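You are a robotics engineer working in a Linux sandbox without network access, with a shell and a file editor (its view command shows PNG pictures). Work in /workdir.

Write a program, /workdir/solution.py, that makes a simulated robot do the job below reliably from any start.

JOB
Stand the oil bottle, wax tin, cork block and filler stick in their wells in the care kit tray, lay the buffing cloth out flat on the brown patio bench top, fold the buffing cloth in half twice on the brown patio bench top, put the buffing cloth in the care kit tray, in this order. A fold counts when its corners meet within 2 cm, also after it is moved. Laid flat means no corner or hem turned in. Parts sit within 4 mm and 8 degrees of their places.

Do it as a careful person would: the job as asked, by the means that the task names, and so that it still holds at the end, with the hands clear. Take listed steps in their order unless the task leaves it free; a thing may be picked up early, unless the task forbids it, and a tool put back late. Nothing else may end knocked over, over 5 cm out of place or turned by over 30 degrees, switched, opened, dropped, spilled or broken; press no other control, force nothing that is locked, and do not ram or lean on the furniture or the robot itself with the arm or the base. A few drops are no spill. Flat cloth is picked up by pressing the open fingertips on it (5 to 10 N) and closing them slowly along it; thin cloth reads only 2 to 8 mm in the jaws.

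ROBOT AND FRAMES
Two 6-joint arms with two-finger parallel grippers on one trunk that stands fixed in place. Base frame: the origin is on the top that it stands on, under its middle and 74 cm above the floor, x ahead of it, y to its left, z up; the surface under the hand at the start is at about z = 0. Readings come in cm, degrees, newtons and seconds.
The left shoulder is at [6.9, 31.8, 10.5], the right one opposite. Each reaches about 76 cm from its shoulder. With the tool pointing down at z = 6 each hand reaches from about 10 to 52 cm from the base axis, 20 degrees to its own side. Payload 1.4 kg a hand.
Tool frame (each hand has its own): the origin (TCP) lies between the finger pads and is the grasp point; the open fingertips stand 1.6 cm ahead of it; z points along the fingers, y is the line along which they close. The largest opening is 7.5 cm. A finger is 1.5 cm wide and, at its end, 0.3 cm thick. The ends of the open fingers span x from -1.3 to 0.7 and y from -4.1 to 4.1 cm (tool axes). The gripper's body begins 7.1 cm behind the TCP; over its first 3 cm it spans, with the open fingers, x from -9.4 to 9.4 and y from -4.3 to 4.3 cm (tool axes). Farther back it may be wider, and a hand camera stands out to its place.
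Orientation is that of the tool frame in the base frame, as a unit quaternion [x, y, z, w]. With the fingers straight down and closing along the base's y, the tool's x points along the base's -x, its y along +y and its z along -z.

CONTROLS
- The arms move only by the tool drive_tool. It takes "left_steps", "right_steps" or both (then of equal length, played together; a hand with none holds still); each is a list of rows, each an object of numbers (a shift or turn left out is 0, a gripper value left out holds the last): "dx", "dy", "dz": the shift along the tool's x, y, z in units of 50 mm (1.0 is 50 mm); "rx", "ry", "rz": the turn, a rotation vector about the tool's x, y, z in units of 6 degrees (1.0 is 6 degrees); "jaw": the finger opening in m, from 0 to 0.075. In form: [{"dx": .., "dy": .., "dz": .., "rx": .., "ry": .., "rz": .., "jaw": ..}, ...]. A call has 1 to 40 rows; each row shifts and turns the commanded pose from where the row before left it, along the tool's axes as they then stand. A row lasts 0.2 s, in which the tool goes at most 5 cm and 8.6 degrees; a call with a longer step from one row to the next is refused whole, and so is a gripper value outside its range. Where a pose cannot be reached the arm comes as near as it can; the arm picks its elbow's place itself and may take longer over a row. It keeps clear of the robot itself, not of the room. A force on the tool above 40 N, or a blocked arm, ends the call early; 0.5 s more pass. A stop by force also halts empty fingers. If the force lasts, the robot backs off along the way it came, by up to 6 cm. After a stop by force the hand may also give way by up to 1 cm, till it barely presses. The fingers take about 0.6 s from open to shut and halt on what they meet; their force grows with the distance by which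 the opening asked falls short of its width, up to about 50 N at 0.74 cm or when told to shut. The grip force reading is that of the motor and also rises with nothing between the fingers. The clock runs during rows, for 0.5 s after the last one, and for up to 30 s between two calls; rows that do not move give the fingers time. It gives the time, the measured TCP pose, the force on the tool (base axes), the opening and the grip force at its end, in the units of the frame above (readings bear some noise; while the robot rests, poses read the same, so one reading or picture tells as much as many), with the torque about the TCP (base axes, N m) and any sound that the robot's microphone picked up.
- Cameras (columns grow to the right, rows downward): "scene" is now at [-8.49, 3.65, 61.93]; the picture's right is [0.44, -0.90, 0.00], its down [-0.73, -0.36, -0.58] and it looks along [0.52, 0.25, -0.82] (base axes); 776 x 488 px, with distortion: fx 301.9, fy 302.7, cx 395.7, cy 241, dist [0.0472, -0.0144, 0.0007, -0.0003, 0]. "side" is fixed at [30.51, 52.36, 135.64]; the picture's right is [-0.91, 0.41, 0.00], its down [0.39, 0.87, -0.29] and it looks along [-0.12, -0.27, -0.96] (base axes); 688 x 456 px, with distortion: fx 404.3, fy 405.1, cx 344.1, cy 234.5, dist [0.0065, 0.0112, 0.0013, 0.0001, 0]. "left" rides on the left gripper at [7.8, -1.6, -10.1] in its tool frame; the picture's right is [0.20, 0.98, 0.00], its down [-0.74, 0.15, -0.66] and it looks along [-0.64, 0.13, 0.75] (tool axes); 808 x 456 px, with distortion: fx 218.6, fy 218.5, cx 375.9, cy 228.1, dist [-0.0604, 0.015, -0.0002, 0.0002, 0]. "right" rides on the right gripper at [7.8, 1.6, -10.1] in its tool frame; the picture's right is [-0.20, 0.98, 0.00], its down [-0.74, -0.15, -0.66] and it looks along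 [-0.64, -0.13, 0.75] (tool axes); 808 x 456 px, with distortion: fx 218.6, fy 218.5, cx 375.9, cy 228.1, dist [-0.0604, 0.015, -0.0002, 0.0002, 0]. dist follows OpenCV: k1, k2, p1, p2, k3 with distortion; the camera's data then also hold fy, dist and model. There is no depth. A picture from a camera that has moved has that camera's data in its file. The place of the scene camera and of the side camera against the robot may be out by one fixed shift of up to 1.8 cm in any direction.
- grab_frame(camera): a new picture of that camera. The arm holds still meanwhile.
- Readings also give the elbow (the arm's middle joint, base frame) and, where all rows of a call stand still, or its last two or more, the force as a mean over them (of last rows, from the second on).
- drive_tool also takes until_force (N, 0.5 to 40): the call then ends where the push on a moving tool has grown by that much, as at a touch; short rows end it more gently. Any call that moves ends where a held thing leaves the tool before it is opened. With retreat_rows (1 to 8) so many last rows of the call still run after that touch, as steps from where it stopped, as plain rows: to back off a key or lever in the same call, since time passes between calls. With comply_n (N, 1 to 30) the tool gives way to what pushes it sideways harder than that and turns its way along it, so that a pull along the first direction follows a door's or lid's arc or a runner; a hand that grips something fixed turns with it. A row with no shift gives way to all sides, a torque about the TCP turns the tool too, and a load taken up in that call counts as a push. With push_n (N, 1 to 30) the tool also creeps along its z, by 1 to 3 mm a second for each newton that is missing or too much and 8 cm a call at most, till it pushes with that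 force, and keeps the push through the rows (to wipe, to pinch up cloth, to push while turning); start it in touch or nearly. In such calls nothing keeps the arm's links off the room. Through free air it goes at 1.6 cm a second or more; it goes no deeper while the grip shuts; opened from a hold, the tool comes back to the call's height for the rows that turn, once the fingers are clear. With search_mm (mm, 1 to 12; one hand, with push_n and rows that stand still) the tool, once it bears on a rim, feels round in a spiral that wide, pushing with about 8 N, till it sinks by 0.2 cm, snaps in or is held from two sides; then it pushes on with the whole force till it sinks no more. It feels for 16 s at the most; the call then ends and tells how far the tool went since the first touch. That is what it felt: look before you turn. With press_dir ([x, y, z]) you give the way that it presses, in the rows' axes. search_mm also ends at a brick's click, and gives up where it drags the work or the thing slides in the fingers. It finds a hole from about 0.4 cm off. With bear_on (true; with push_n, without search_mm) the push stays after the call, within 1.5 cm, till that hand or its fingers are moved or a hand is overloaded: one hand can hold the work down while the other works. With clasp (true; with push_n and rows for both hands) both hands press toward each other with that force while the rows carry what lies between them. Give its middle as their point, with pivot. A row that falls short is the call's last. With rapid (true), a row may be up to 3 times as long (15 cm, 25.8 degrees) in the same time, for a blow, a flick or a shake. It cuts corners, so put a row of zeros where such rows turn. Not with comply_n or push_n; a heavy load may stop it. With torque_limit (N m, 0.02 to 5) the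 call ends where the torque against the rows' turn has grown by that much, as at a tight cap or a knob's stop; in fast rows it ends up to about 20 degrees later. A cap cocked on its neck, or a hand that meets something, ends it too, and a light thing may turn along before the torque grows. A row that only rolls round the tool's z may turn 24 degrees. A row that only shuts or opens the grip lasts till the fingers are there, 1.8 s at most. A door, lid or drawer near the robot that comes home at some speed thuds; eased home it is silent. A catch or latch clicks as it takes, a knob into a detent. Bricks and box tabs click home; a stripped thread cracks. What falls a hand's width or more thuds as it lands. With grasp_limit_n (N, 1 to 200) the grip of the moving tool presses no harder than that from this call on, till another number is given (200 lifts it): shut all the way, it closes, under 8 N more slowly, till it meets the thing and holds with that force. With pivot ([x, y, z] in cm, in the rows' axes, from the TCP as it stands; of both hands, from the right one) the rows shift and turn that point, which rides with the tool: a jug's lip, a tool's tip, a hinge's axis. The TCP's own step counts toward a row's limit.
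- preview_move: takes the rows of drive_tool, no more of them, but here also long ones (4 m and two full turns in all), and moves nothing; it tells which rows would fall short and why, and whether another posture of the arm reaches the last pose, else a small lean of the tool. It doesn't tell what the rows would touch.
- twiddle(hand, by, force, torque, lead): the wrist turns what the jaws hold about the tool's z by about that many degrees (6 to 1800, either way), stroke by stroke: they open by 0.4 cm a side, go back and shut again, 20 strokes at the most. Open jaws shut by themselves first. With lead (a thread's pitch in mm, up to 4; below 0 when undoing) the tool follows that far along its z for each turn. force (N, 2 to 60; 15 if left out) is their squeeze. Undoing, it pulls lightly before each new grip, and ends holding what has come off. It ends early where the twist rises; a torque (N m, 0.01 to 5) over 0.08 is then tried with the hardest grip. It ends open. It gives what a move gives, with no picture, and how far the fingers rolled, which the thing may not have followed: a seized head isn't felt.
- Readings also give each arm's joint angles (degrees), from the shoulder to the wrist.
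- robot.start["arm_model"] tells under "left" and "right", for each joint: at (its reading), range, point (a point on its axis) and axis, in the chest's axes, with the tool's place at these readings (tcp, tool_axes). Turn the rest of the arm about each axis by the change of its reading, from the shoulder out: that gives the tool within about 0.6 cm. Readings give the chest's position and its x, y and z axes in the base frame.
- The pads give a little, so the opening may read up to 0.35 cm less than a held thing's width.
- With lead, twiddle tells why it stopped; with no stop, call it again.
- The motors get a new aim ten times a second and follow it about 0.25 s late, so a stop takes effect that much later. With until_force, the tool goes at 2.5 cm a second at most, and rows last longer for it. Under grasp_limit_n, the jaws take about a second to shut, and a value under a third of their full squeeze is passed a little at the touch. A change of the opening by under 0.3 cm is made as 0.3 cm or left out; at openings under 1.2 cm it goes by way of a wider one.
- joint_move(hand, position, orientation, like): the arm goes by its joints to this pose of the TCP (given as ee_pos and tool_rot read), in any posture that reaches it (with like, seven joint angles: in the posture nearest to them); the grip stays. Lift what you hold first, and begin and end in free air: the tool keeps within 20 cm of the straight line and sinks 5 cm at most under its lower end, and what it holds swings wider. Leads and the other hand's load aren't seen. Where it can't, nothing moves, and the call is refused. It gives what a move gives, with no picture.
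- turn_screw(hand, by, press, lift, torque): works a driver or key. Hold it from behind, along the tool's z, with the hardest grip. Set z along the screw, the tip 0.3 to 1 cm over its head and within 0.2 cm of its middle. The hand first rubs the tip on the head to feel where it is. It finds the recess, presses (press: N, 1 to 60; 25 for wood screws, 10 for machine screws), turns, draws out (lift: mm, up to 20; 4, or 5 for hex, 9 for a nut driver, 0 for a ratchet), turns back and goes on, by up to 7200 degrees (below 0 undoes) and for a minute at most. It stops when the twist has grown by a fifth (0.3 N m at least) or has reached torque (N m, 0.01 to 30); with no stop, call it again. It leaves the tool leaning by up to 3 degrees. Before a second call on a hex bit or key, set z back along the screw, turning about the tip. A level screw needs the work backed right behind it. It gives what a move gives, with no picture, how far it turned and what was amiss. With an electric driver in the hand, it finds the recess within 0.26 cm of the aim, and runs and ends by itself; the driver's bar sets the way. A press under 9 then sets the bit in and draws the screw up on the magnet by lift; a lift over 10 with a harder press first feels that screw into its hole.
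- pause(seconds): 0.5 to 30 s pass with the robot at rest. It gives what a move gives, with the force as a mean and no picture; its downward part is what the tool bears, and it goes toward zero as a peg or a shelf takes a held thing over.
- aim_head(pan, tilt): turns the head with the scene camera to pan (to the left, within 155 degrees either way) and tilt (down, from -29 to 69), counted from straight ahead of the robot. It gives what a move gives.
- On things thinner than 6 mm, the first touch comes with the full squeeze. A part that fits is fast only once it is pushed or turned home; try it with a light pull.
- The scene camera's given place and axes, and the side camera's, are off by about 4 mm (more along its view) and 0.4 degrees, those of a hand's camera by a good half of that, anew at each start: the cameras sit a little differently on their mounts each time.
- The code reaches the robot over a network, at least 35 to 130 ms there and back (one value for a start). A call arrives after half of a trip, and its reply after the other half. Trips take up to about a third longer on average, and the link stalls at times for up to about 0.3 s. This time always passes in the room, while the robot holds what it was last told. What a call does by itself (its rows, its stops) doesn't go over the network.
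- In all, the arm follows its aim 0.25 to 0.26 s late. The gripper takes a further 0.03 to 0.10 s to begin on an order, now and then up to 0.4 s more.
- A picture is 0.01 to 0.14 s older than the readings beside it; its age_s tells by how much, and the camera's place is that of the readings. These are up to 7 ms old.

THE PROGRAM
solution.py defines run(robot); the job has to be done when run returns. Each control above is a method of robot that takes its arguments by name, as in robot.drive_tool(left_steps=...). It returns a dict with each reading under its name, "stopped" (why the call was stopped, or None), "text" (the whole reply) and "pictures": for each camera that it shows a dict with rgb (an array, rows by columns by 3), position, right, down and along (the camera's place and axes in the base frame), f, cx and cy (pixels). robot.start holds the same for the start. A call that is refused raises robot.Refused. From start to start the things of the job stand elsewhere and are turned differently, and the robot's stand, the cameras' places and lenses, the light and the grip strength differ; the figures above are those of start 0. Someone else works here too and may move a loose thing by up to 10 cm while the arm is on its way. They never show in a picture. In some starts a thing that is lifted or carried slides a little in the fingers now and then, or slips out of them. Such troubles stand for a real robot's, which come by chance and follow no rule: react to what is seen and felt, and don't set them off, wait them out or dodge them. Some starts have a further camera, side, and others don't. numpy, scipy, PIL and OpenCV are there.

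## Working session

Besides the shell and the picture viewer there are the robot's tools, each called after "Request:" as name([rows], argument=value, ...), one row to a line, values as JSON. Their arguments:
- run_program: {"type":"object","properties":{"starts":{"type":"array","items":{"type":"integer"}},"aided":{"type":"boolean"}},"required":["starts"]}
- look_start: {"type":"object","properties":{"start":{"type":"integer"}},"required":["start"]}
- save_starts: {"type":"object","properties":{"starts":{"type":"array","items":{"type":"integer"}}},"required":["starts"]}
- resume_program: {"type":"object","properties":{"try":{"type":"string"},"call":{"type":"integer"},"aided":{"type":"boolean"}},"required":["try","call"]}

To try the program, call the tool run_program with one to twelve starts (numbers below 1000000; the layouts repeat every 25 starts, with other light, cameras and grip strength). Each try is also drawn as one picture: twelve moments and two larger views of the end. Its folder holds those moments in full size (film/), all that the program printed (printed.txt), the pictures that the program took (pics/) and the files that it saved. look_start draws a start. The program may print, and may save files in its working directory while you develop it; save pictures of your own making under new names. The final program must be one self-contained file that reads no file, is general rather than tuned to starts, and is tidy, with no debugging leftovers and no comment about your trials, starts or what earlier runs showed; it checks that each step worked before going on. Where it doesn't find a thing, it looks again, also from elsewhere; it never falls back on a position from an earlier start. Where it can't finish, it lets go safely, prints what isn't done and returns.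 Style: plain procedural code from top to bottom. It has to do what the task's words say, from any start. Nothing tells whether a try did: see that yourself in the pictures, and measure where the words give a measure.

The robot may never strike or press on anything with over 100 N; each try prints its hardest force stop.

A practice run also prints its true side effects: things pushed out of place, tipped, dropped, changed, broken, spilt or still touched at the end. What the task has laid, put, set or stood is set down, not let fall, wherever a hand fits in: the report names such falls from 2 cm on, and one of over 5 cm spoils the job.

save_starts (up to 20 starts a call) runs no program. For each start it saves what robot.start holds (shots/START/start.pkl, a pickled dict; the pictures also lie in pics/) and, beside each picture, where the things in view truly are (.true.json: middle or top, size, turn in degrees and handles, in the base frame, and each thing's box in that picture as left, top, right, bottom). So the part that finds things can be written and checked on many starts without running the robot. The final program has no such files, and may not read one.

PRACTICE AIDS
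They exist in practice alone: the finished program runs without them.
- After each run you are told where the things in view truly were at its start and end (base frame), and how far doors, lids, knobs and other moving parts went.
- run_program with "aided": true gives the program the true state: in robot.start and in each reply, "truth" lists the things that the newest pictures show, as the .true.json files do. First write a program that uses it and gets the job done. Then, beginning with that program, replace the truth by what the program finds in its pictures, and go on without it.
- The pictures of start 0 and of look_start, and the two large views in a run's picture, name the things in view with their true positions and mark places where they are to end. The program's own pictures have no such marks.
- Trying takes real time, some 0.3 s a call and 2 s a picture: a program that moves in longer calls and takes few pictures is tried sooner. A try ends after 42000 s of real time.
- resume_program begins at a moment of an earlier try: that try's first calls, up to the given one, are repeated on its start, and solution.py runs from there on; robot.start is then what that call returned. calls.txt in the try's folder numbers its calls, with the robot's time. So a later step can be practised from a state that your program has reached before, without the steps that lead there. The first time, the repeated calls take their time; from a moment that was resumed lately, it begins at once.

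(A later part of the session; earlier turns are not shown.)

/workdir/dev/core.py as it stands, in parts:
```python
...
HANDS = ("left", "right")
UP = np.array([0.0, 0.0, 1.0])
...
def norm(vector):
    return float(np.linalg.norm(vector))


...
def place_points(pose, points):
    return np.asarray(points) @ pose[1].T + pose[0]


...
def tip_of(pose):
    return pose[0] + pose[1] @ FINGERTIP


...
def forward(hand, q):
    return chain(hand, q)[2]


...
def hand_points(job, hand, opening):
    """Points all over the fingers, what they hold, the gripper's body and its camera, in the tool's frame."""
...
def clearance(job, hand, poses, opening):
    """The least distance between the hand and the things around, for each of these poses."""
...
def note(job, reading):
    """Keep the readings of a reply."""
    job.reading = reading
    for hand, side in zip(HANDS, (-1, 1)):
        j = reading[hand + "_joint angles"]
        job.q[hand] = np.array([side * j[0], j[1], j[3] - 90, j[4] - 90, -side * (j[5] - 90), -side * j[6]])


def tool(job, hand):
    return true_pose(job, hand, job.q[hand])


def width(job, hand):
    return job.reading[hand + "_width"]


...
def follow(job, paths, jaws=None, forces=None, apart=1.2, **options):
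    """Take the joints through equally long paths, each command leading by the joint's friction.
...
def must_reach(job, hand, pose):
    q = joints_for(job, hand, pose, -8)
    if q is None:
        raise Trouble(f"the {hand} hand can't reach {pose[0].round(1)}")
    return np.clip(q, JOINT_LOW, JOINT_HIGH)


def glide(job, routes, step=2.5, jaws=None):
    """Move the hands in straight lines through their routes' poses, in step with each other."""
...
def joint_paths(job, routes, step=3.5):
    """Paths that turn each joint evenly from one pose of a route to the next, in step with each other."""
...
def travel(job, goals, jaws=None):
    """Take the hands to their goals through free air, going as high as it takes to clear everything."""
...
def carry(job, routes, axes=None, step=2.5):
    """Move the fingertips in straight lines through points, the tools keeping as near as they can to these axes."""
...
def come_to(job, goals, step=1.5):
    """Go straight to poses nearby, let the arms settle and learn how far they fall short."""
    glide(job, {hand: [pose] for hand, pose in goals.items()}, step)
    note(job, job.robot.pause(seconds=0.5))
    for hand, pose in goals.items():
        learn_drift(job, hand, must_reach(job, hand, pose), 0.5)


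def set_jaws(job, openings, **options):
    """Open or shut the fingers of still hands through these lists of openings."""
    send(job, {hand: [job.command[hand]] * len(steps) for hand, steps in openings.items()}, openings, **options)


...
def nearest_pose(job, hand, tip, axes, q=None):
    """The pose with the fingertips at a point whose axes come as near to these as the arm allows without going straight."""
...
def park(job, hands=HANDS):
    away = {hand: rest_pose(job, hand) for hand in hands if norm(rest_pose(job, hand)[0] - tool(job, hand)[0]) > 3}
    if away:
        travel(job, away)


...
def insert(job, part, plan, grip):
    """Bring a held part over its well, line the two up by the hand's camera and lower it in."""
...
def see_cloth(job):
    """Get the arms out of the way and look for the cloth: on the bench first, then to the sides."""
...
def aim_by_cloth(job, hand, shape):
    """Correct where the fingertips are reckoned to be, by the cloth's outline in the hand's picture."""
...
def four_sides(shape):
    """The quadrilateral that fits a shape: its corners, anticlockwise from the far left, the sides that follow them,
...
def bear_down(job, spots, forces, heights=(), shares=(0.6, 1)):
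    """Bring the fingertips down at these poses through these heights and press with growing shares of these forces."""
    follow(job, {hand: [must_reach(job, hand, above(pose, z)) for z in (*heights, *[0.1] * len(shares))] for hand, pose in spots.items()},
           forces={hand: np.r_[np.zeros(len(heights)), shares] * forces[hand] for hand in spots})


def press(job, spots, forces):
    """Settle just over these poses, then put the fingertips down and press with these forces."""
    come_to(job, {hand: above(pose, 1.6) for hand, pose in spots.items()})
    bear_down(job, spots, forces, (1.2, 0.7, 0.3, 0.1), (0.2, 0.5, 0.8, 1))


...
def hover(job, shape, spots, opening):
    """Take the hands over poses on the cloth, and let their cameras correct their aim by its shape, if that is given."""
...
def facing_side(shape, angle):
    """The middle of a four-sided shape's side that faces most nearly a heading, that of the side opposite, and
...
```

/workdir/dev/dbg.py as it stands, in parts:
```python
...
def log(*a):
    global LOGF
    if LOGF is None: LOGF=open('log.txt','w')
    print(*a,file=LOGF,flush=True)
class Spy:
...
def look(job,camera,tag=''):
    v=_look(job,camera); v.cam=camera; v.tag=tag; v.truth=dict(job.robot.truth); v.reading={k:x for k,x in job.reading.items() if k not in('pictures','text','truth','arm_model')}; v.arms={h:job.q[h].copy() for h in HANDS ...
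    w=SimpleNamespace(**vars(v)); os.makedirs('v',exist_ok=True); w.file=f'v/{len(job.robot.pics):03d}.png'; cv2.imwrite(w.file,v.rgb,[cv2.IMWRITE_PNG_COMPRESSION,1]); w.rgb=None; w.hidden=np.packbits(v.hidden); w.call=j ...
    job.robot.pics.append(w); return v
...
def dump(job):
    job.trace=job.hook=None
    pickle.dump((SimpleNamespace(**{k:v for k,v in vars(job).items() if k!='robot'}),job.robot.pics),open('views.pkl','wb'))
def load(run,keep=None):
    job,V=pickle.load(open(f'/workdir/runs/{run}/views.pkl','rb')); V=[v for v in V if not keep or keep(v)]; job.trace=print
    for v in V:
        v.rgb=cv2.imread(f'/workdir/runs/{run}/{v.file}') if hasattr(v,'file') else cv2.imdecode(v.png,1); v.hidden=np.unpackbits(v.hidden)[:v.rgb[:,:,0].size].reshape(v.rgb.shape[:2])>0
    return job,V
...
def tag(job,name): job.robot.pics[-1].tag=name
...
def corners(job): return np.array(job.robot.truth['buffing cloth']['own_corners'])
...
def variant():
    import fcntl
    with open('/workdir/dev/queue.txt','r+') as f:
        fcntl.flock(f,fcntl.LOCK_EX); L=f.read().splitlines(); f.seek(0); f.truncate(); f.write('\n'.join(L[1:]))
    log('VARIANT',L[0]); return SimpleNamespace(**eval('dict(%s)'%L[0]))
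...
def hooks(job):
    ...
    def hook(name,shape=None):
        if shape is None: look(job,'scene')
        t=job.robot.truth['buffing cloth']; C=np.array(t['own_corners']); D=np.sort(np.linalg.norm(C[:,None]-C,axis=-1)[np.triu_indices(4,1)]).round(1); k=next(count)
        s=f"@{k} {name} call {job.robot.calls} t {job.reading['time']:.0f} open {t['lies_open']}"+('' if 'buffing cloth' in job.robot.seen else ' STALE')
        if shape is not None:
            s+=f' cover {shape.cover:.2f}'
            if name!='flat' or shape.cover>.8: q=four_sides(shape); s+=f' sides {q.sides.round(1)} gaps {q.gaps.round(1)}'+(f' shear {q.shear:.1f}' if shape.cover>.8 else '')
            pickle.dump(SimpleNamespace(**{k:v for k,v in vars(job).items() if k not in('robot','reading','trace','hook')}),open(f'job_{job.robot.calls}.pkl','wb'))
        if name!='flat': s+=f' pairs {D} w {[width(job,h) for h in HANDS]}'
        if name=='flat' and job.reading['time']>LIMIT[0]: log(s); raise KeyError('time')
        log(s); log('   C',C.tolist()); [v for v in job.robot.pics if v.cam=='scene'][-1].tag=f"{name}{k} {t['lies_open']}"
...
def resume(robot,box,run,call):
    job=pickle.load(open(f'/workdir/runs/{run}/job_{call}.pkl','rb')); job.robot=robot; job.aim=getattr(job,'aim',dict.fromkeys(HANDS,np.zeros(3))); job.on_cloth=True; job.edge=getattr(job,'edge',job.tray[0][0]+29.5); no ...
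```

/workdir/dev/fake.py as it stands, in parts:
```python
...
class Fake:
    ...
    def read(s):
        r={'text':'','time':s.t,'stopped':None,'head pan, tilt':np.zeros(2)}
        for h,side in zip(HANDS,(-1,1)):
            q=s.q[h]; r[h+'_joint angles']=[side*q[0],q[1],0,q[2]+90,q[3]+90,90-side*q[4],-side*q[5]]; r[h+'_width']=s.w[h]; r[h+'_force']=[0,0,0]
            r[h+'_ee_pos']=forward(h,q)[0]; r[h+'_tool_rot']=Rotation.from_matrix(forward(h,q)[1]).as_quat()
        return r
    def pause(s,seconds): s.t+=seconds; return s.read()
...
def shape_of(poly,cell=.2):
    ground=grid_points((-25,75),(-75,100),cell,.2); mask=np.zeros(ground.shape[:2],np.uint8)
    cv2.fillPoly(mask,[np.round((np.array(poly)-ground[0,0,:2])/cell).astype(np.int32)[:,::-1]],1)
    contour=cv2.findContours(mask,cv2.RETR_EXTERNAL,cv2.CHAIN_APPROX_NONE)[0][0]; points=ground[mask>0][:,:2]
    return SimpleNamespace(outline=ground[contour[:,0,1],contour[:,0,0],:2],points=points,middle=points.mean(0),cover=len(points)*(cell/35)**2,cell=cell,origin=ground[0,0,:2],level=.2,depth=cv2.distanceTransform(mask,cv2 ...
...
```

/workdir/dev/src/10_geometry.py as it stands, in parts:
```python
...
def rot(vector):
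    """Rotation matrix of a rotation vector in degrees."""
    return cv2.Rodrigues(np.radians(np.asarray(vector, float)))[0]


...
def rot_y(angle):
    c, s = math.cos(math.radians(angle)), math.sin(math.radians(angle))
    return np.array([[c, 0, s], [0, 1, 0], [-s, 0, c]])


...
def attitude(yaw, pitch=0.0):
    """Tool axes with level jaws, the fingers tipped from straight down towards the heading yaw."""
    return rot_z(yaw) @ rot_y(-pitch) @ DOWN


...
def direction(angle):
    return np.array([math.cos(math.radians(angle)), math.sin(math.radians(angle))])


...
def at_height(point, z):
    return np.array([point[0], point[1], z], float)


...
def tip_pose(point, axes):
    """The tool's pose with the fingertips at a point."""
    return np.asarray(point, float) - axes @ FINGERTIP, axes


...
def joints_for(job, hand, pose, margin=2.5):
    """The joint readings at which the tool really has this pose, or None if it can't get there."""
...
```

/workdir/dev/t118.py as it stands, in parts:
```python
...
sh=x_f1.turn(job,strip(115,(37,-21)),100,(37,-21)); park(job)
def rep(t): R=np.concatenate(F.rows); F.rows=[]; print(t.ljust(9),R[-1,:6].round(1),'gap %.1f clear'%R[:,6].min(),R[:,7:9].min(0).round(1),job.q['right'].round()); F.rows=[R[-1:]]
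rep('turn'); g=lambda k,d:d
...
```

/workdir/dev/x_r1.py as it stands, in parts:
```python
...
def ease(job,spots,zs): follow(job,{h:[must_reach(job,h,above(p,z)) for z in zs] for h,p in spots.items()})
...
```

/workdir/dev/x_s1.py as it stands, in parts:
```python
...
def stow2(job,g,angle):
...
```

```bash
cd /workdir; cat runs/159_start*/log.txt | cut -c1-240 | tail -30; cat dev/hc.py dev/zm.py dev/t119.py; ls runs | tail -20
```

```text
VARIANT run='125_start130',call=7,lean=25
@0 fold call 1 t 678 open 0.52 cover 0.54 sides [36.2 18.1 36.3 17.9] gaps [0.2 0.3 0.7 0.5] pairs [ 0.4  0.7 34.7 35.  35.3 35.6] w [0.0, 0.0]
   C [[23.8, -35.0, 0.3], [55.7, -20.5, 0.3], [56.4, -20.6, 0.2], [24.1, -34.9, 0.1]]
aim left [-0.57  0.17  0.  ] [-0.16  0.15  0.02 -0.2 ] 46 0.2
aim right [1.26 0.09 0.  ] [ 0.4   0.04  0.03 -0.13] 56 0.2
  press {'left': 20.0, 'right': 20.0} (array([-0.2,  0.3, -0.5]), [0.5, -0.5, 22.2]) (array([-0.4,  0.2, -0.4]), [2.1, -0.3, 23.6])
  z pressed [-0.12 -0.42] [-0.14  0.03]
STOPPED drive_tool stopped in row 10 (left hand): the held thing left the tool; the commanded pose is now the measured one
  z gathered [-0.25 -0.41] [-0.18 -0.2 ]
shut     A [ 24.6 -32.4   0.3] B C D [ 0.3 -0.1 -0.2] [33.6 -1.9  0. ] [29.8 -1.8  0.1] MAX 33.6 w [0.58, 0.23] tipR [29.4 -0.6 -0.1] 
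top      A [ 24.6 -32.4   0.3] B C D [ 0.2 -0.1 -0.2] [21.3  5.3  0.2] [16.8 -1.7  8.1] MAX 21.9 w [0.46, 0.23] tipR [16.1 -0.7  9. ] 
placed   A [ 24.4 -32.4   0.2] B C D [ 0.3 -0.1 -0.1] [12.6  4.7  1.3] [ 4.4 -1.7  1. ] MAX 13.5 w [0.45, 0.23] tipR [ 3.3 -0.1  2. ] 
tilt [array([ 0.33, -0.53, -0.78]), array([ 0.34,  0.53, -0.78])]
call 17
opened   A [ 24.3 -32.3   0.3] B C D [ 0.2 -0.2 -0.2] [12.5  4.5  1.1] [ 4.5 -1.4  0.3] MAX 13.3 w [1.45, 1.51] tipR [ 4.  -0.4  1.8] 
opened   A [ 24.2 -32.3   0.4] B C D [ 0.3 -0.3 -0.3] [12.2  4.5  0.8] [ 4.7 -1.4  0.3] MAX 13.0 w [2.95, 3.01] tipR [ 4.6 -0.2  1.8] 
opened   A [ 24.3 -32.3   0.4] B C D [ 0.2 -0.2 -0.3] [12.   4.6  0.7] [ 4.6 -1.1  0.4] MAX 12.9 w [4.46, 4.51] tipR [4.9 0.1 1.9] 
opened   A [ 24.3 -32.3   0.4] B C D [ 0.2 -0.2 -0.3] [12.1  4.7  0.7] [ 4.5 -0.9  0.5] MAX 13.0 w [5.96, 6.01] tipR [5.3 0.3 2. ] 
off      A [ 24.3 -32.3   0.2] B C D [ 0.2 -0.2 -0.1] [11.7  4.7  0.8] [ 3.2 -2.   1.4] MAX 12.7 w [5.96, 6.01] tipR [-2.3 -1.2  5.4] 
end      A [ 24.3 -32.3   0.2] B C D [ 0.2 -0.2 -0.1] [11.7  4.7  0.8] [ 3.2 -2.   1.4] MAX 12.7 w [5.96, 6.01] tipR [-4.  -4.8 11. ] 
@1 fold call 31 t 723 open 0.25 cover 0.27 sides [16.1 20.5 16.9 19.3] gaps [0.5 1.1 0.8 0.8] pairs [ 0.3  3.8  4.1 10.9 12.6 12.7] w [5.96, 6.01]
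   C [[24.3, -32.3, 0.2], [28.1, -32.8, 1.6], [33.0, -23.1, 1.0], [24.6, -32.4, 0.1]]
"""hc.py runs tags cols scale [cam]: crops of the hand camera's pictures"""
from show import *
ims=[];lab=[]; tags=sys.argv[2].split(','); cam=sys.argv[5] if len(sys.argv)>5 else 'right'
for d in sorted(sum([glob.glob(f'/workdir/runs/{r}*') for r in sys.argv[1].split(',')],[])):
    run=d.split('/')[-1]; job,V=load(run,lambda v:v.cam==cam and v.tag and any(v.tag.startswith(t) for t in tags))
    for v in V:
        im=cv2.resize(v.rgb[60:300,220:560,::-1],None,fx=2,fy=2,interpolation=cv2.INTER_CUBIC)
        for k,p in enumerate(v.truth['buffing cloth']['own_corners']):
            c=tuple(int(x) for x in (project(v,np.array(p,float))-(220,60))*2); cv2.circle(im,c,2,(0,0,255),-1); cv2.putText(im,str(k),(c[0]+8,c[1]+14),0,.45,(255,0,0),1)
        ims.append(im); lab.append(run+' '+v.tag)
mont(ims,int(sys.argv[3]),float(sys.argv[4]),'/workdir/dev/m1.png',lab)
"""zm.py runs tags cam x0,y0,x1,y1 zoom cols: zoomed, brightened crops"""
from show import *
ims=[];lab=[]; tags=sys.argv[2].split(','); cam=sys.argv[3]; x0,y0,x1,y1=eval(sys.argv[4]); Z=float(sys.argv[5])
for d in sorted(sum([glob.glob(f'/workdir/runs/{r}*') for r in sys.argv[1].split(',')],[])):
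    run=d.split('/')[-1]; job,V=load(run,lambda v:v.cam==cam and v.tag and any(v.tag.startswith(t) for t in tags))
    for v in V:
        im=cv2.resize(((v.rgb[y0:y1,x0:x1,::-1]/255.)**.6*255).astype(np.uint8),None,fx=Z,fy=Z,interpolation=cv2.INTER_CUBIC)
        ims.append(im); lab.append(run+' '+v.tag)
mont(ims,int(sys.argv[6]),1,'/workdir/dev/m1.png',lab)
from show import *
job,V=load(sys.argv[1],lambda v:v.cam=='right' and v.tag in sys.argv[2].split(','))
ims=[];lab=[]
for v in V:
    tip=tip_of(compose(v.pose,invert(job.mount['right']))); xs=(tip[0]-22,tip[0]+22); ys=(tip[1]-10,tip[1]+22); cell=.07
    im=top(v,xs,ys,cell,.2); T=compose(v.pose,invert(job.mount['right']))
    for s in (1,-1):
        P=place_points(T,finger_corners(s,v.reading['right_width'])); cv2.polylines(im,[cv2.convexHull(np.c_[(ys[1]-P[:,1])/cell,(xs[1]-P[:,0])/cell].astype(np.int32))],1,(0,255,0) if s<0 else (255,255,0),1)
    ims.append(im); lab.append(v.tag); print(v.tag,tip,v.pose[0])
mont(ims,len(ims),1,'/workdir/dev/m1.png',lab)
153_start167
153_start168
153_start169
153_start170
153_start171
153_start172
154_start130
155_start130
156_start130
157_start130
158_start130
159_start130
160_start130
161_start130
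162_start130
163_start130
164_start130
165_start130
166_start130
167_start130
```

```bash
cd /workdir/dev; cat > t120.py <<'E'
from fake import *
job=pickle.load(open('/workdir/runs/125_start130/job_7.pkl','rb')); job.trace=lambda *a:None; F=Fake(job)
print(job.errors['right'][:9],job.tray[0])
def face(angle,el,turn=0,skew=0):
    line=angle-180
    level=rot(at_height(90*direction(line+90),0))@attitude(line+90)@rot_y(-skew)
    return rot(at_height(-el*direction(line+90),0))@rot(at_height(turn*direction(angle),0))@level
print(face(90,33),face(90,33,90),face(90,33,180))
for angle,centre in ((100,(37,-21)),(115,(37,-21)),(115,(35,-21)),(125,(34,-22))):
    X,n=direction(angle-90),direction(angle); A=np.array(centre)-17.5*X-8.75*n; B=A+35*X
    print('angle',angle,'A',A.round(1),'B',B.round(1))
    for skew in (-15,0,15,30):
        p=tip_pose(at_height(A+4.4*X+1.5*n,1.7),face(angle,33,0,skew)); q=joints_for(job,'right',p,-90)
        print(' skew',skew,'start',None if q is None else q.round(),clearance(job,'right',[p],3.5).round(1))
        for turn,el in ((120,40),(135,40),(150,40),(150,50),(165,40)):
            p=tip_pose(at_height(B-4.4*X+1.5*n,2),face(angle,el,turn,skew)); q=joints_for(job,'right',p,-90)
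            print('     end',turn,el,None if q is None else q.round(),clearance(job,'right',[p],1.5).round(1))
E
python3 t120.py; sed -n 140,175p src/10_geometry.py
```

```text
[ 0.14 -0.64  3.56 -1.26 -0.77  3.21  1.48  0.1   0.72] [32.99 16.91  0.  ]
[[-1.    0.    0.  ]
 [ 0.    0.54  0.84]
 [ 0.    0.84 -0.54]] [[-0.    1.   -0.  ]
 [ 0.54  0.    0.84]
 [ 0.84  0.   -0.54]] [[ 1.    0.    0.  ]
 [-0.   -0.54  0.84]
 [ 0.   -0.84 -0.54]]
angle 100 A [ 21.3 -32.7] B [ 55.8 -26.6]
 skew -15 start [-23.  39.  12.  -2.  33.  54.] [0.9]
     end 120 40 [-19.  64. -30.  -2.  58. -79.] [-3.6]
     end 135 40 [ -19.   56.  -17.  -13.   58. -100.] [-3.]
     end 150 40 [ -18.   48.   -7.  -23.   57. -121.] [-1.7]
     end 150 50 [ -16.   41.   -1.  -31.   49. -127.] [0.2]
     end 165 40 [ -17.   42.    1.  -31.   55. -142.] [0.]
 skew 0 start [-31.  32.  21. -10.  40.  54.] [1.7]
     end 120 40 [-16.  62. -36.  -0.  44. -86.] [-0.5]
     end 135 40 [ -16.   58.  -30.   -2.   44. -101.] [-0.2]
     end 150 40 [ -16.   55.  -26.   -4.   44. -117.] [0.8]
     end 150 50 [ -13.   48.  -20.  -11.   37. -124.] [2.9]
     end 165 40 [ -15.   53.  -23.   -4.   45. -132.] [2.2]
 skew 15 start [-39.  24.  31. -18.  48.  55.] [1.4]
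     end 120 40 [-12.  62. -45.   5.  31. -91.] [2.5]
     end 135 40 [ -12.   65.  -50.   11.   31. -104.] [2.6]
     end 150 40 [ -12.   68.  -54.   17.   32. -116.] [3.1]
     end 150 50 [ -10.   60.  -45.    9.   25. -124.] [4.2]
     end 165 40 [ -12.   70.  -59.   23.   34. -128.] [3.5]
 skew 30 start [-47.  18.  41. -26.  56.  56.] [0.4]
     end 120 40 [ -8.  67. -61.  14.  18. -96.] [4.3]
     end 135 40 None [4.1]
     end 150 40 None [4.1]
     end 150 50 None [4.6]
     end 165 40 None [3.3]
angle 115 A [ 24.8 -36.3] B [ 56.6 -21.5]
 skew -15 start [-19.  49.  -5.   9.  25.  61.] [0.9]
     end 120 40 None [-3.6]
     end 135 40 [-12.  72. -46.  11.  53. -87.] [-3.]
     end 150 40 [ -12.   62.  -31.   -1.   53. -107.] [-1.7]
     end 150 50 [ -11.   53.  -22.  -13.   46. -114.] [0.2]
     end 165 40 [ -12.   54.  -21.  -10.   52. -127.] [0.]
 skew 0 start [-26.  43.   3.   3.  33.  63.] [1.7]
     end 120 40 None [-0.5]
     end 135 40 [-10.  80. -72.  24.  40. -91.] [-0.2]
     end 150 40 [  -9.   72.  -58.   18.   40. -107.] [0.8]
     end 150 50 [  -7.   61.  -43.    5.   34. -114.] [2.9]
     end 165 40 [  -9.   68.  -51.   15.   40. -122.] [2.2]
 skew 15 start [-33.  37.  11.  -4.  41.  65.] [1.4]
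     end 120 40 None [2.5]
     end 135 40 None [2.6]
     end 150 40 None [3.1]
     end 150 50 None [4.2]
     end 165 40 None [3.5]
 skew 30 start [-41.  32.  21. -11.  50.  67.] [1.]
     end 120 40 None [4.3]
     end 135 40 None [4.1]
     end 150 40 None [4.1]
     end 150 50 None [4.6]
     end 165 40 None [3.3]
angle 115 A [ 22.8 -36.3] B [ 54.6 -21.5]
 skew -15 start [-20.  46.   2.   6.  24.  62.] [0.9]
     end 120 40 [-13.  76. -51.  18.  52. -68.] [-3.6]
     end 135 40 [-13.  65. -34.   5.  53. -86.] [-3.]
     end 150 40 [ -13.   57.  -22.   -5.   53. -106.] [-1.7]
     end 150 50 [ -11.   49.  -14.  -16.   46. -113.] [0.2]
     end 165 40 [ -12.   50.  -13.  -13.   52. -126.] [0.]
 skew 0 start [-28.  40.   9.   1.  32.  64.] [1.7]
     end 120 40 [-10.  73. -56.  16.  40. -76.] [-0.5]
     end 135 40 [-10.  68. -47.  12.  40. -91.] [-0.2]
     end 150 40 [ -10.   64.  -41.   10.   40. -106.] [0.8]
     end 150 50 [  -8.   55.  -32.   -1.   34. -113.] [2.9]
     end 165 40 [  -9.   61.  -37.    9.   40. -122.] [2.2]
 skew 15 start [-35.  35.  16.  -5.  40.  66.] [1.4]
     end 120 40 [ -6.  73. -65.  19.  27. -82.] [2.5]
     end 135 40 None [2.6]
     end 150 40 None [3.1]
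     end 150 50 [  -4.   67.  -59.   19.   21. -115.] [4.2]
     end 165 40 None [3.5]
 skew 30 start [-43.  30.  24. -10.  48.  69.] [1.]
     end 120 40 None [4.3]
     end 135 40 None [4.1]
     end 150 40 None [4.1]
     end 150 50 None [4.6]
     end 165 40 None [3.3]
angle 125 A [ 24.7 -39.2] B [ 53.4 -19.1]
 skew -15 start [-18.  50.  -7.  12.  17.  67.] [0.9]
     end 120 40 None [-3.6]
     end 135 40 [-10.  73. -48.  18.  48. -78.] [-3.]
     end 150 40 [-10.  63. -33.   7.  49. -97.] [-1.7]
     end 150 50 [  -9.   54.  -23.   -6.   43. -104.] [0.2]
     end 165 40 [ -10.   55.  -23.   -1.   48. -116.] [0.]
 skew 0 start [-26.  46.  -2.   8.  25.  70.] [1.7]
     end 120 40 None [-0.5]
     end 135 40 [ -7.  77. -65.  25.  36. -84.] [-0.2]
     end 150 40 [ -7.  71. -55.  20.  36. -99.] [0.8]
     end 150 50 [  -5.   60.  -40.    7.   30. -106.] [2.9]
     end 165 40 [  -6.   67.  -48.   18.   36. -114.] [2.2]
 skew 15 start [-33.  42.   4.   4.  34.  73.] [1.4]
     end 120 40 None [2.5]
     end 135 40 None [2.6]
     end 150 40 None [3.1]
     end 150 50 [  -0.   76.  -76.   29.   18. -109.] [4.2]
     end 165 40 None [3.5]
 skew 30 start [-41.  39.  11.  -1.  42.  76.] [1.]
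     end 120 40 None [4.3]
     end 135 40 None [4.1]
     end 150 40 None [4.1]
     end 150 50 None [4.6]
     end 165 40 None [3.3]


def camera_pose(job, hand, q, errors=None):
    errors = job.errors[hand] if errors is None else errors
    return compose(true_pose(job, hand, q, errors), nudge(job.mount[hand], errors[9:15]))


def joint_low(height):
    """The joints' lower limits for a tool at this height; high up, the arm mustn't be quite stretched."""
    return JOINT_LOW + (0, 0, np.clip((height - 14) / 2.5, 0, 12), 0, 0, 0)


def joints_for(job, hand, pose, margin=2.5):
    """The joint readings at which the tool really has this pose, or None if it can't get there."""
    q = inverse(hand, (pose[0] - job.errors[hand][6:9], pose[1]))
    if q is None:
        return None
    q = q - job.errors[hand][:6]
    return q if np.all(q > joint_low(pose[0][2]) + margin) and np.all(q < JOINT_HIGH - margin) else None


# --------------------------------------------------------------------------- cameras


def given_pose(picture):
    u, _, v = np.linalg.svd(np.array([picture["right"], picture["down"], picture["along"]]).T)
    return np.array(picture["position"], float), u @ v


def make_view(picture):
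    """A picture with its lens and its camera's pose."""
    return SimpleNamespace(
        rgb=np.ascontiguousarray(picture["rgb"]), pose=given_pose(picture), given=given_pose(picture),
        focal=np.array([picture["f"], picture.get("fy", picture["f"])]),
        centre=np.array([picture["cx"], picture["cy"]]),
        dist=np.array(picture.get("dist", np.zeros(5)), float), hidden=np.zeros(picture["rgb"].shape[:2], bool))
```

```bash
cd /workdir/dev; cat > t121.py <<'E'
from fake import *
job=pickle.load(open('/workdir/runs/125_start130/job_7.pkl','rb')); job.trace=lambda *a:None; F=Fake(job)
job.errors['right'][:9]=0
def face(angle,el,turn=0,skew=0):
    line=angle-180
    level=rot(at_height(90*direction(line+90),0))@attitude(line+90)@rot_y(-skew)
    return rot(at_height(-el*direction(line+90),0))@rot(at_height(turn*direction(angle),0))@level
pts=hand_points(job,'right',1.5); pts=pts[pts[:,2]<-3]
def best(angle,skew,tip):
    X,n=at_height(direction(angle-90),0),at_height(direction(angle),0); L=face(angle,0,0,skew); e=L.T@-X; m=L.T@n
    def f(q):
        p=forward('right',q); return np.r_[(tip_of(p)-tip)*5,2*(p[1]@e)@n,.7*((p[1]@e)-X),.7*(p[1]@m-n),2*max(0,1-place_points(p,pts)[:,2].min())]
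    q=least_squares(f,[-15,50,-10,-15,40,-100],bounds=(JOINT_LOW+3,JOINT_HIGH-3)).x; p=forward('right',q); B=np.c_[X,n,UP]
    return q.round(),(p[1]@e@B).round(2),(p[1]@m@B).round(2)
for angle,A in ((100,(21,-33)),(115,(21,-35)),(125,(20,-37)),(135,(20,-39))):
    X,n=direction(angle-90),direction(angle); A=np.array(A,float)
    print('angle',angle,'A',A.round(1),'closed',(A+17.5*n).round(1))
    for skew in (-20,0,15,30,45):
        p=tip_pose(at_height(A+4.4*X+1.5*n,1.7),face(angle,35,0,skew)); q=joints_for(job,'right',p,-90)
        print(' skew',skew,'start',None if q is None else q.round(),clearance(job,'right',[p],3.5).round(1))
        for s in (21,26): print('      ',s,*best(angle,skew,at_height(A+s*X+1.5*n,2.5)))
E
python3 t121.py
```

```text
angle 100 A [ 21. -33.] closed [ 18.  -15.8]
 skew -20 start [-20.  41.  10.   1.  30.  55.] [0.6]
       21 [ -23.   43.    3.   -5.   47. -115.] [0.92 0.39 0.03] [-0.31  0.77 -0.57]
       26 [ -19.   48.  -11.   -5.   46. -115.] [0.88 0.47 0.1 ] [-0.29  0.69 -0.66]
 skew 0 start [-29.  30.  22. -10.  39.  55.] [1.8]
       21 [ -23.   43.    3.   -5.   46. -115.] [0.97 0.11 0.22] [ 0.03  0.85 -0.52]
       26 [ -19.   48.  -11.   -5.   46. -115.] [0.92 0.21 0.32] [ 0.02  0.81 -0.59]
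 skew 15 start [-37.  22.  33. -19.  47.  55.] [1.6]
       21 [ -22.   42.    1.   -5.   43. -115.] [ 0.93 -0.03  0.37] [ 0.23  0.84 -0.5 ]
       26 [ -19.   48.  -11.   -5.   46. -115.] [ 0.89 -0.    0.46] [ 0.26  0.84 -0.49]
 skew 30 start [-45.  15.  43. -28.  55.  55.] [0.3]
       21 [ -19.   40.   -3.   -5.   34. -112.] [ 0.83 -0.02  0.56] [ 0.34  0.8  -0.49]
       26 [ -16.   46.  -14.   -5.   37. -115.] [ 0.79 -0.02  0.61] [ 0.39  0.79 -0.47]
 skew 45 start [-53.   9.  54. -38.  63.  54.] [-2.4]
       21 [ -16.   40.   -6.   -5.   26. -107.] [ 0.69 -0.01  0.72] [ 0.42  0.81 -0.4 ]
       26 [ -13.   45.  -18.   -5.   28. -111.] [ 0.65 -0.01  0.76] [ 0.47  0.79 -0.39]
angle 115 A [ 21. -35.] closed [ 13.6 -19.1]
 skew -20 start [-15.  43.   7.   5.  22.  62.] [0.6]
       21 [ -20.   41.    8.   -5.   47. -115.] [0.98 0.2  0.01] [-0.17  0.83 -0.53]
       26 [ -13.   46.   -6.   -5.   46. -115.] [0.95 0.32 0.08] [-0.2   0.75 -0.63]
 skew 0 start [-25.  35.  16.  -3.  32.  64.] [1.8]
       21 [ -19.   41.    7.   -5.   45. -113.] [ 0.97 -0.04  0.22] [ 0.15  0.84 -0.52]
       26 [ -13.   46.   -6.   -5.   46. -115.] [0.96 0.04 0.29] [ 0.13  0.81 -0.57]
 skew 15 start [-33.  29.  24.  -9.  40.  67.] [1.6]
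       21 [ -16.   39.    2.   -5.   36. -110.] [ 0.91 -0.03  0.4 ] [ 0.27  0.78 -0.56]
       26 [ -12.   45.   -8.   -5.   40. -115.] [ 0.9  -0.03  0.44] [ 0.3   0.77 -0.56]
 skew 30 start [-41.  24.  32. -14.  48.  70.] [1.1]
       21 [ -13.   38.   -2.   -5.   28. -107.] [ 0.82 -0.01  0.57] [ 0.38  0.75 -0.53]
       26 [  -9.   44.  -12.   -5.   31. -112.] [ 0.79 -0.01  0.61] [ 0.42  0.74 -0.53]
 skew 45 start [-50.  21.  41. -19.  57.  74.] [0.6]
       21 [  -9.   38.   -5.   -5.   21. -102.] [0.68 0.01 0.73] [ 0.46  0.78 -0.43]
       26 [  -6.   43.  -15.   -5.   24. -107.] [0.64 0.   0.77] [ 0.5   0.76 -0.42]
angle 125 A [ 20. -37.] closed [ 10.  -22.7]
 skew -20 start [-13.  42.   9.   5.  15.  67.] [0.6]
       21 [ -20.   38.   15.   -5.   47. -115.] [ 1.    0.02 -0.04] [-0.04  0.89 -0.46]
       26 [ -12.   43.    3.   -5.   46. -115.] [0.99 0.17 0.03] [-0.12  0.81 -0.57]
 skew 0 start [-24.  35.  15.   0.  25.  71.] [1.8]
       21 [ -17.   38.   10.   -5.   39. -107.] [ 0.97 -0.03  0.24] [ 0.17  0.8  -0.57]
       26 [ -11.   42.    1.   -5.   44. -113.] [ 0.97 -0.04  0.26] [ 0.18  0.8  -0.57]
 skew 15 start [-32.  31.  21.  -3.  33.  75.] [1.6]
       21 [ -13.   36.    6.   -5.   31. -105.] [ 0.91 -0.02  0.4 ] [ 0.28  0.75 -0.6 ]
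       26 [  -8.   41.   -3.   -5.   35. -110.] [ 0.9  -0.02  0.43] [ 0.31  0.74 -0.6 ]
 skew 30 start [-41.  29.  27.  -7.  41.  80.] [1.1]
       21 [ -10.   35.    3.   -5.   23. -103.] [ 0.83 -0.    0.56] [ 0.39  0.73 -0.57]
       26 [  -5.   40.   -6.   -5.   27. -107.] [ 0.8  -0.01  0.6 ] [ 0.42  0.71 -0.56]
 skew 45 start [-50.  27.  33.  -9.  49.  86.] [0.6]
       21 [ -6.  35.  -0.  -5.  17. -98.] [0.7  0.02 0.72] [ 0.46  0.76 -0.46]
       26 [  -2.   40.   -9.   -5.   20. -102.] [0.66 0.01 0.75] [ 0.5   0.74 -0.45]
angle 135 A [ 20. -39.] closed [  7.6 -26.6]
 skew -20 start [-11.  42.  10.   5.   8.  71.] [0.6]
       21 [ -19.   36.   18.   -5.   43. -110.] [ 1.   -0.04 -0.02] [ 0.03  0.87 -0.5 ]
       26 [ -11.   40.   10.   -5.   47. -115.] [ 1.    0.01 -0.01] [-0.01  0.86 -0.51]
 skew 0 start [-22.  37.  13.   3.  18.  76.] [1.8]
       21 [ -14.   35.   12.   -5.   33. -103.] [ 0.97 -0.03  0.24] [ 0.18  0.76 -0.62]
       26 [  -8.   39.    5.   -5.   38. -108.] [ 0.96 -0.03  0.26] [ 0.19  0.77 -0.61]
 skew 15 start [-31.  34.  17.   1.  26.  81.] [1.6]
       21 [ -10.   33.    9.   -5.   25. -101.] [ 0.92 -0.01  0.4 ] [ 0.29  0.71 -0.64]
       26 [  -4.   38.    1.   -5.   30. -106.] [ 0.9  -0.02  0.43] [ 0.31  0.71 -0.63]
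 skew 30 start [-40.  33.  21.  -1.  34.  86.] [1.1]
       21 [ -6.  32.   6.  -5.  18. -99.] [0.84 0.01 0.55] [ 0.39  0.7  -0.6 ]
       26 [  -1.   37.   -2.   -5.   23. -103.] [0.81 0.   0.58] [ 0.42  0.69 -0.59]
 skew 45 start [-49.  33.  26.  -2.  42.  93.] [0.6]
       21 [ -3.  32.   3.  -5.  12. -94.] [0.71 0.03 0.7 ] [ 0.46  0.74 -0.49]
       26 [  2.  37.  -5.  -5.  16. -98.] [0.68 0.02 0.73] [ 0.5   0.72 -0.48]
```

```bash
cd /workdir/dev; cat > x_n2.py <<'E'
import sys; sys.path.insert(0,'/workdir/dev')
from dbg import *
from x_r1 import ease
from x_f1 import turn
import x_s1
def face(angle,dip,roll=0,skew=12):
    return rot(at_height(roll*direction(angle),0))@rot(at_height((90-dip)*direction(angle-90),0))@attitude(angle-90)@rot_y(-skew)
def strip_frame(shape):
    fold,hems,angle=facing_side(shape,110); X,n=direction(angle-90),direction(angle); c=four_sides(shape).corners
    pick=lambda a,b:c[np.argmax(c@(a*X+b*n))]-.25*(a*X+b*n)
    return angle,X,n,{'left':(pick(-1,1),pick(1,1)),'right':(pick(-1,-1),pick(1,-1))}
def reporter(job,angle):
    C=corners(job); X=direction(angle-90); R2=np.c_[at_height(X,0),at_height(direction(angle),0),UP]
    o=np.argsort(-C[:,:2]@X); o=[*sorted(o[:2],key=lambda k:C[k,2]),*sorted(o[2:],key=lambda k:-C[k,2])]
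    def rep(tag,cams=('right',)):
        for cam in cams: look(job,cam,tag)
        C=corners(job)[o]; t=tip_of(tool(job,'right'))
        log(tag.ljust(8),'B',C[0],'rel',*((C[1:]-C[0])@R2).round(1),'MAX %.1f'%max(norm(a-b) for a in C for b in C),'| held-tip',*((C[2:]-t)@R2).round(1),'z %.1f'%t[2],'w',[width(job,h) for h in HANDS],'' if 'buffing cloth' in job.robot.seen else 'STALE')
    return rep
def save(job):
    pickle.dump(SimpleNamespace(**{k:v for k,v in vars(job).items() if k not in('robot','reading','trace','hook')}),open(f'job_{job.robot.calls}.pkl','wb')); log('call',job.robot.calls)
def grip(job,shape,g,rep):
    angle,X,n,E=strip_frame(shape); line=angle-180; both=lambda v:dict.fromkeys(HANDS,v); a,b=g('a',4.4),g('b',2.4); dip=g('dip',33); op=g('op',3.5); opR=g('opR',6.2)
    spots={"left":tip_pose(at_height(E['left'][0]+b*X-g('inL',1.)*n,0),attitude(line,g('pL',16))),"right":tip_pose(at_height(E['right'][0]+a*X+g('inR',1.4)*n,.1),attitude(line,-g('pR',20)))}
    hem=E['right'][0]+(a+g('e',0))*X
    def low(inset,z,opening,dip=dip): A=face(angle,dip); return nearest_pose(job,'right',at_height(hem+inset*n,z)+opening/2*A[:,1],A,job.q['right'])
    travel(job,{'right':low(-2.5,4,op)},{'right':op}); note(job,job.robot.pause(seconds=.5)); core.aim_by_cloth(job,'right',shape); tag(job,'side'); side_aim=job.aim['right']
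    hover(job,shape,spots,opR); set_jaws(job,{'left':[g('opL',3.6)]}); rep('hover')
    press(job,spots,{'left':g('FL',10.),'right':g('FR',20.)}); rep('pressed',HANDS)
    set_jaws(job,{'left':[1.2],'right':[opR-g('gR',2.)]},grasp_limit_n=200); rep('gathered')
    bear_down(job,spots,both(3.),(),(2,1,1)); set_jaws(job,{'left':[0]})
    ease(job,{'right':spots['right']},(.4,1.,2.,3.)); job.errors['right'][6:9]+=side_aim-job.aim['right']; job.aim['right']=side_aim; rep('open',HANDS)
    follow(job,joint_paths(job,{'right':[low(-4,4,op),low(-3.5,1.2,op)]}),{'right':op})
    come_to(job,{'right':low(-2.5,g('z',.5),op)}); rep('mouth')
    i1,i2,H=g('i1',1.2),g('i2',2.),g('zc',2.4)
    glide(job,{'right':[low(i1,g('z',.5),op)]},.8); rep('in')
    S=np.linspace(0,1,7)[1:]
    follow(job,{'right':[must_reach(job,'right',low(i1+(i2-i1)*s,.5+(H-.5)*s,op*(1-s),dip-13*s)) for s in S]},{'right':[max(op*(1-s),1.3) for s in S]},apart=-1.5); rep('lifted')
    set_jaws(job,{'right':[0]},grasp_limit_n=g('lim',200)); rep('shut')
    return spots
def flip(job,shape,g,rep):
    angle,X,n,E=strip_frame(shape); a,b=g('a',4.4)+g('e',0),g('b',2.4); first={h:tip_of(tool(job,h))[:2] for h in HANDS}
    last={'left':E['left'][1]-4.4*X-g('inL',1.)*n,'right':E['right'][1]-a*X+g('i2',2.)*n}; H=g('H',10.5)
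    def move(stops):
        routes={h:[] for h in HANDS}; q=dict(job.q)
        for s,z,t in stops:
            for h,A in (('left',attitude(angle-180,g('pL',16)+s*18)),('right',face(angle,20-55*t,g('roll',148)*t))):
                routes[h].append(nearest_pose(job,h,at_height(first[h]+s*(last[h]-first[h]),z-(h=='left')*g('lowL',1.)),A,q[h])); q[h]=must_reach(job,h,routes[h][-1])
        follow(job,joint_paths(job,routes,2),apart=-1.5)
    move([(.02,4,.1),(.12,.68*H,.3),(.3,.92*H,.5),(.5,H,.65)]); rep('top',('right','scene'))
    move([(.7,.9*H,.8),(.88,.62*H,.92),(1,g('zp',2.8),1)]); rep('placed',('right','scene','left'))
def release(job,shape,g,rep):
    angle,X,n,E=strip_frame(shape)
    set_jaws(job,{'right':[g('ro',1.6)]}); rep('opened'); p=tool(job,'right')
    glide(job,{'right':[(p[0]+at_height(-d*n,z),p[1]) for d,z in ((4,1.),)]},1.); rep('out')
    set_jaws(job,{'left':[4.]}); rep('lopen',('left',))
    carry(job,{h:[tip_of(tool(job,h))+(0,s,5),tip_of(tool(job,h))+(-3,4*s,9)] for h,s in zip(HANDS,(1,-1))},step=2); rep('end',HANDS)
@guarded
def run(robot,box):
    v=variant(); g=lambda k,d:getattr(v,k,d); job=resume(robot,box,v.run,v.call)
    shape=see_cloth(job); job.hook('fold',shape); shape=turn(job,shape,g('to',100),(37.,-21.)); rep=reporter(job,strip_frame(shape)[0])
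    grip(job,shape,g,rep); flip(job,shape,g,rep); release(job,shape,g,rep)
    shape=see_cloth(job); job.hook('fold',shape)
    if g('stow',0): x_s1.stow2(job,g,180.)
E
cat > t122.py <<'E'
from fake import *
import x_n2
job=pickle.load(open('/workdir/runs/125_start130/job_7.pkl','rb')); job.trace=lambda *a:None; job.hook=lambda *a:None; job.on_cloth=True; job.edge=62; job.aim=dict.fromkeys(HANDS,np.zeros(3)); F=Fake(job); x_n2.log=print
def strip(a,c): return shape_of([np.array(c)+s*17.9*direction(a-90)+t*8.9*direction(a) for s,t in ((1,1),(1,-1),(-1,-1),(-1,1))])
sh=strip(102,(38.2,-20.5)); park(job)
def rep(t,c=0): R=np.concatenate(F.rows); F.rows=[]; print(t.ljust(9),R[-1,:6].round(1),'gap %.1f clear'%R[:,6].min(),R[:,7:9].min(0).round(1),job.q['right'].round(),job.q['left'].round(),tool(job,'right')[1][:,0].round(2)); F.rows=[R[-1:]]
g=lambda k,d:d
x_n2.grip(job,sh,g,rep); x_n2.flip(job,sh,g,rep); x_n2.release(job,sh,g,rep)
E
python3 t122.py
```

```text
hover     [ 21.7 -16.3   4.   26.8 -30.4   4.1] gap 4.7 clear [3.8 4. ] [-27.   3.  33. -25.  16. -53.] [-72.  42. -29. -31.  -2.  -2.] [-0.2   0.92  0.34]
  press {'left': 10.0, 'right': 20.0} (array([-0.7,  2.4, -3.4]), [0, 0, 0]) (array([-0.1, -3.2, -3.3]), [0, 0, 0])
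pressed   [ 20.9 -13.8  -3.4  26.7 -33.6  -3.2] gap 4.8 clear [1.  0.5] [-27.  10.  41. -43.   7. -53.] [-72.  46. -18. -38.  -2.  -3.] [-0.23  0.96  0.18]
gathered  [ 20.9 -13.8  -3.4  26.7 -33.6  -3.2] gap 5.9 clear [1.  0.5] [-27.  10.  41. -43.   7. -53.] [-72.  46. -18. -38.  -2.  -3.] [-0.23  0.96  0.18]
open      [ 21.5 -15.6  -1.   26.8 -30.4   3.1] gap 3.5 clear [1.  0.5] [-27.   4.  35. -27.  16. -53.] [-72.  44. -20. -39.  -2.  -3.] [-0.2   0.92  0.34]
mouth     [ 21.5 -15.6  -1.   27.4 -33.3   2. ] gap 3.3 clear [3.3 1.7] [-38.  32.  18.  -9.  44.  58.] [-72.  44. -20. -39.  -2.  -3.] [-0.99 -0.04 -0.11]
in        [ 21.5 -15.6  -1.   26.6 -29.7   2. ] gap 8.6 clear [3.3 1.7] [-33.  27.  26. -16.  47.  53.] [-72.  44. -20. -39.  -2.  -3.] [-0.99 -0.04 -0.11]
lifted    [ 21.5 -15.6  -1.   26.7 -29.8   2.4] gap 8.6 clear [3.3 1.5] [-37.  34.  24.  -9.  51.  60.] [-72.  44. -20. -39.  -2.  -3.] [-1.    0.03 -0.08]
shut      [ 21.5 -15.6  -1.   26.7 -29.8   2.4] gap 8.9 clear [3.3 1.5] [-37.  34.  24.  -9.  51.  60.] [-72.  44. -20. -39.  -2.  -3.] [-1.    0.03 -0.08]
top       [ 35.5 -12.9   9.5  39.6 -27.   10.5] gap 8.9 clear [3.3 1.5] [-29.  35.  13.  -9.  65. -53.] [-54.  44. -42. -26. -10. -18.] [0.13 0.31 0.94]
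placed    [ 49.5 -10.2   1.8  52.6 -24.2   2.8] gap 11.9 clear [ 1.  -1.1] [ -15.   56.  -23.   -9.   56. -111.] [-39.  57. -46. -41. -21. -30.] [0.74 0.37 0.56]
opened    [ 49.5 -10.2   1.8  52.6 -24.2   2.8] gap 11.9 clear [ 1.  -1.1] [ -15.   56.  -23.   -9.   56. -111.] [-39.  57. -46. -41. -21. -30.] [0.74 0.37 0.56]
out       [ 49.5 -10.2   1.8  54.7 -28.6   3.1] gap 11.9 clear [ 1.  -1.1] [ -20.   63.  -37.   -2.   53. -104.] [-39.  57. -46. -41. -21. -30.] [0.68 0.39 0.62]
lopen     [ 49.5 -10.2   1.8  54.7 -28.6   3.1] gap 16.6 clear [ 1.  -0.7] [ -20.   63.  -37.   -2.   53. -104.] [-39.  57. -46. -41. -21. -30.] [0.68 0.39 0.62]
end       [ 46.5  -6.2  10.8  51.7 -32.6  12.1] gap 16.6 clear [ 0.2 -0.7] [ -26.   40.  -18.   -9.   54. -110.] [-37.  43. -42. -31. -22. -32.] [0.67 0.31 0.67]
```

```bash
cd /workdir/dev; python3 - <<'E'
s=open('x_n2.py').read()
s=s.replace("face(angle,20-55*t,g('roll',148)*t)","face(angle,20-(20+g('dip2',46))*t,g('roll',146)*t)")
s=s.replace("glide(job,{'right':[(p[0]+at_height(-d*n,z),p[1]) for d,z in ((4,1.),)]},1.)","carry(job,{'right':[tip_of(p)+at_height(-3.5*n,1.5)]},step=1.)")
open('x_n2.py','w').write(s)
E
python3 t122.py | tail -6; sed -i 's/(38.2,-20.5)/(36.2,-21)/' t122.py; python3 t122.py
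```

```text
top       [ 35.5 -12.9   9.5  39.6 -27.   10.5] gap 8.9 clear [3.3 1.4] [-29.  36.  15.  -9.  68. -51.] [-54.  44. -42. -26. -10. -18.] [0.13 0.26 0.96]
placed    [ 49.5 -10.2   1.8  52.6 -24.2   2.8] gap 11.8 clear [ 1.  -0.4] [ -15.   56.  -24.   -9.   52. -111.] [-39.  57. -46. -41. -21. -30.] [0.71 0.43 0.55]
opened    [ 49.5 -10.2   1.8  52.6 -24.2   2.8] gap 11.9 clear [ 1.  -0.4] [ -15.   56.  -24.   -9.   52. -111.] [-39.  57. -46. -41. -21. -30.] [0.71 0.43 0.55]
out       [ 49.5 -10.2   1.8  53.3 -27.6   4.3] gap 11.9 clear [ 1.  -0.4] [ -19.   54.  -25.   -9.   51. -111.] [-39.  57. -46. -41. -21. -30.] [0.71 0.4  0.57]
lopen     [ 49.5 -10.2   1.8  53.3 -27.6   4.3] gap 15.2 clear [1.  1.3] [ -19.   54.  -25.   -9.   51. -111.] [-39.  57. -46. -41. -21. -30.] [0.71 0.4  0.57]
end       [ 46.5  -6.2  10.8  50.3 -31.6  13.3] gap 15.2 clear [0.2 1.3] [ -26.   35.  -14.   -9.   52. -111.] [-37.  43. -42. -31. -22. -32.] [0.68 0.33 0.65]
hover     [ 19.7 -16.7   4.   24.8 -30.8   4.1] gap 3.2 clear [4.5 2.8] [-30.  -1.  37. -24.  16. -49.] [-75.  42. -28. -32.  -1.  -0.] [-0.2   0.92  0.34]
  press {'left': 10.0, 'right': 20.0} (array([-0.7,  2.5, -3.4]), [0, 0, 0]) (array([ 0.1, -3.3, -3.1]), [0, 0, 0])
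pressed   [ 19.  -14.2  -3.4  24.9 -34.1  -3. ] gap 4.9 clear [1.  0.7] [-30.   6.  44. -43.   6. -49.] [-75.  46. -17. -38.  -1.  -0.] [-0.23  0.96  0.17]
gathered  [ 19.  -14.2  -3.4  24.9 -34.1  -3. ] gap 6.1 clear [1.  0.7] [-30.   6.  44. -43.   6. -49.] [-75.  46. -17. -38.  -1.  -0.] [-0.23  0.96  0.17]
open      [ 19.5 -16.   -1.   24.8 -30.8   3.1] gap 3.7 clear [1.  0.7] [-30.   0.  38. -27.  16. -49.] [-75.  43. -19. -40.  -1.  -0.] [-0.2   0.92  0.34]
mouth     [ 19.5 -16.   -1.   25.4 -33.7   2. ] gap 3.4 clear [3.3 1.8] [-41.  30.  21.  -9.  42.  61.] [-75.  43. -19. -40.  -1.  -0.] [-0.99 -0.04 -0.11]
in        [ 19.5 -16.   -1.   24.6 -30.1   2. ] gap 7.2 clear [3.3 1.7] [-36.  25.  30. -15.  45.  56.] [-75.  43. -19. -40.  -1.  -0.] [-0.99 -0.04 -0.11]
lifted    [ 19.5 -16.   -1.   24.7 -30.2   2.4] gap 7.2 clear [3.3 1.6] [-40.  32.  27.  -9.  48.  62.] [-75.  43. -19. -40.  -1.  -0.] [-1.    0.03 -0.08]
shut      [ 19.5 -16.   -1.   24.7 -30.2   2.4] gap 7.7 clear [3.3 1.6] [-40.  32.  27.  -9.  48.  62.] [-75.  43. -19. -40.  -1.  -0.] [-1.    0.03 -0.08]
top       [ 33.5 -13.4   9.5  37.6 -27.5  10.5] gap 7.7 clear [3.3 1.6] [-32.  33.  19.  -9.  66. -49.] [-57.  41. -37. -29.  -9. -16.] [0.13 0.27 0.96]
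placed    [ 47.5 -10.8   1.8  50.6 -24.8   2.8] gap 11.9 clear [ 1.7 -0. ] [ -16.   52.  -18.  -10.   50. -111.] [-41.  54. -39. -44. -20. -29.] [0.74 0.43 0.52]
opened    [ 47.5 -10.8   1.8  50.6 -24.8   2.8] gap 12.0 clear [ 1.7 -0. ] [ -16.   52.  -18.  -10.   50. -111.] [-41.  54. -39. -44. -20. -29.] [0.74 0.43 0.52]
out       [ 47.5 -10.8   1.8  51.3 -28.2   4.3] gap 12.0 clear [ 1.7 -0. ] [ -20.   50.  -20.   -9.   49. -111.] [-41.  54. -39. -44. -20. -29.] [0.74 0.4  0.54]
lopen     [ 47.5 -10.8   1.8  51.3 -28.2   4.3] gap 15.2 clear [1.7 1.6] [ -20.   50.  -20.   -9.   49. -111.] [-41.  54. -39. -44. -20. -29.] [0.74 0.4  0.54]
end       [ 44.5  -6.8  10.8  48.3 -32.2  13.3] gap 15.2 clear [1.  1.6] [ -27.   31.   -9.   -9.   50. -111.] [-39.  40. -36. -33. -21. -30.] [0.71 0.33 0.62]
```

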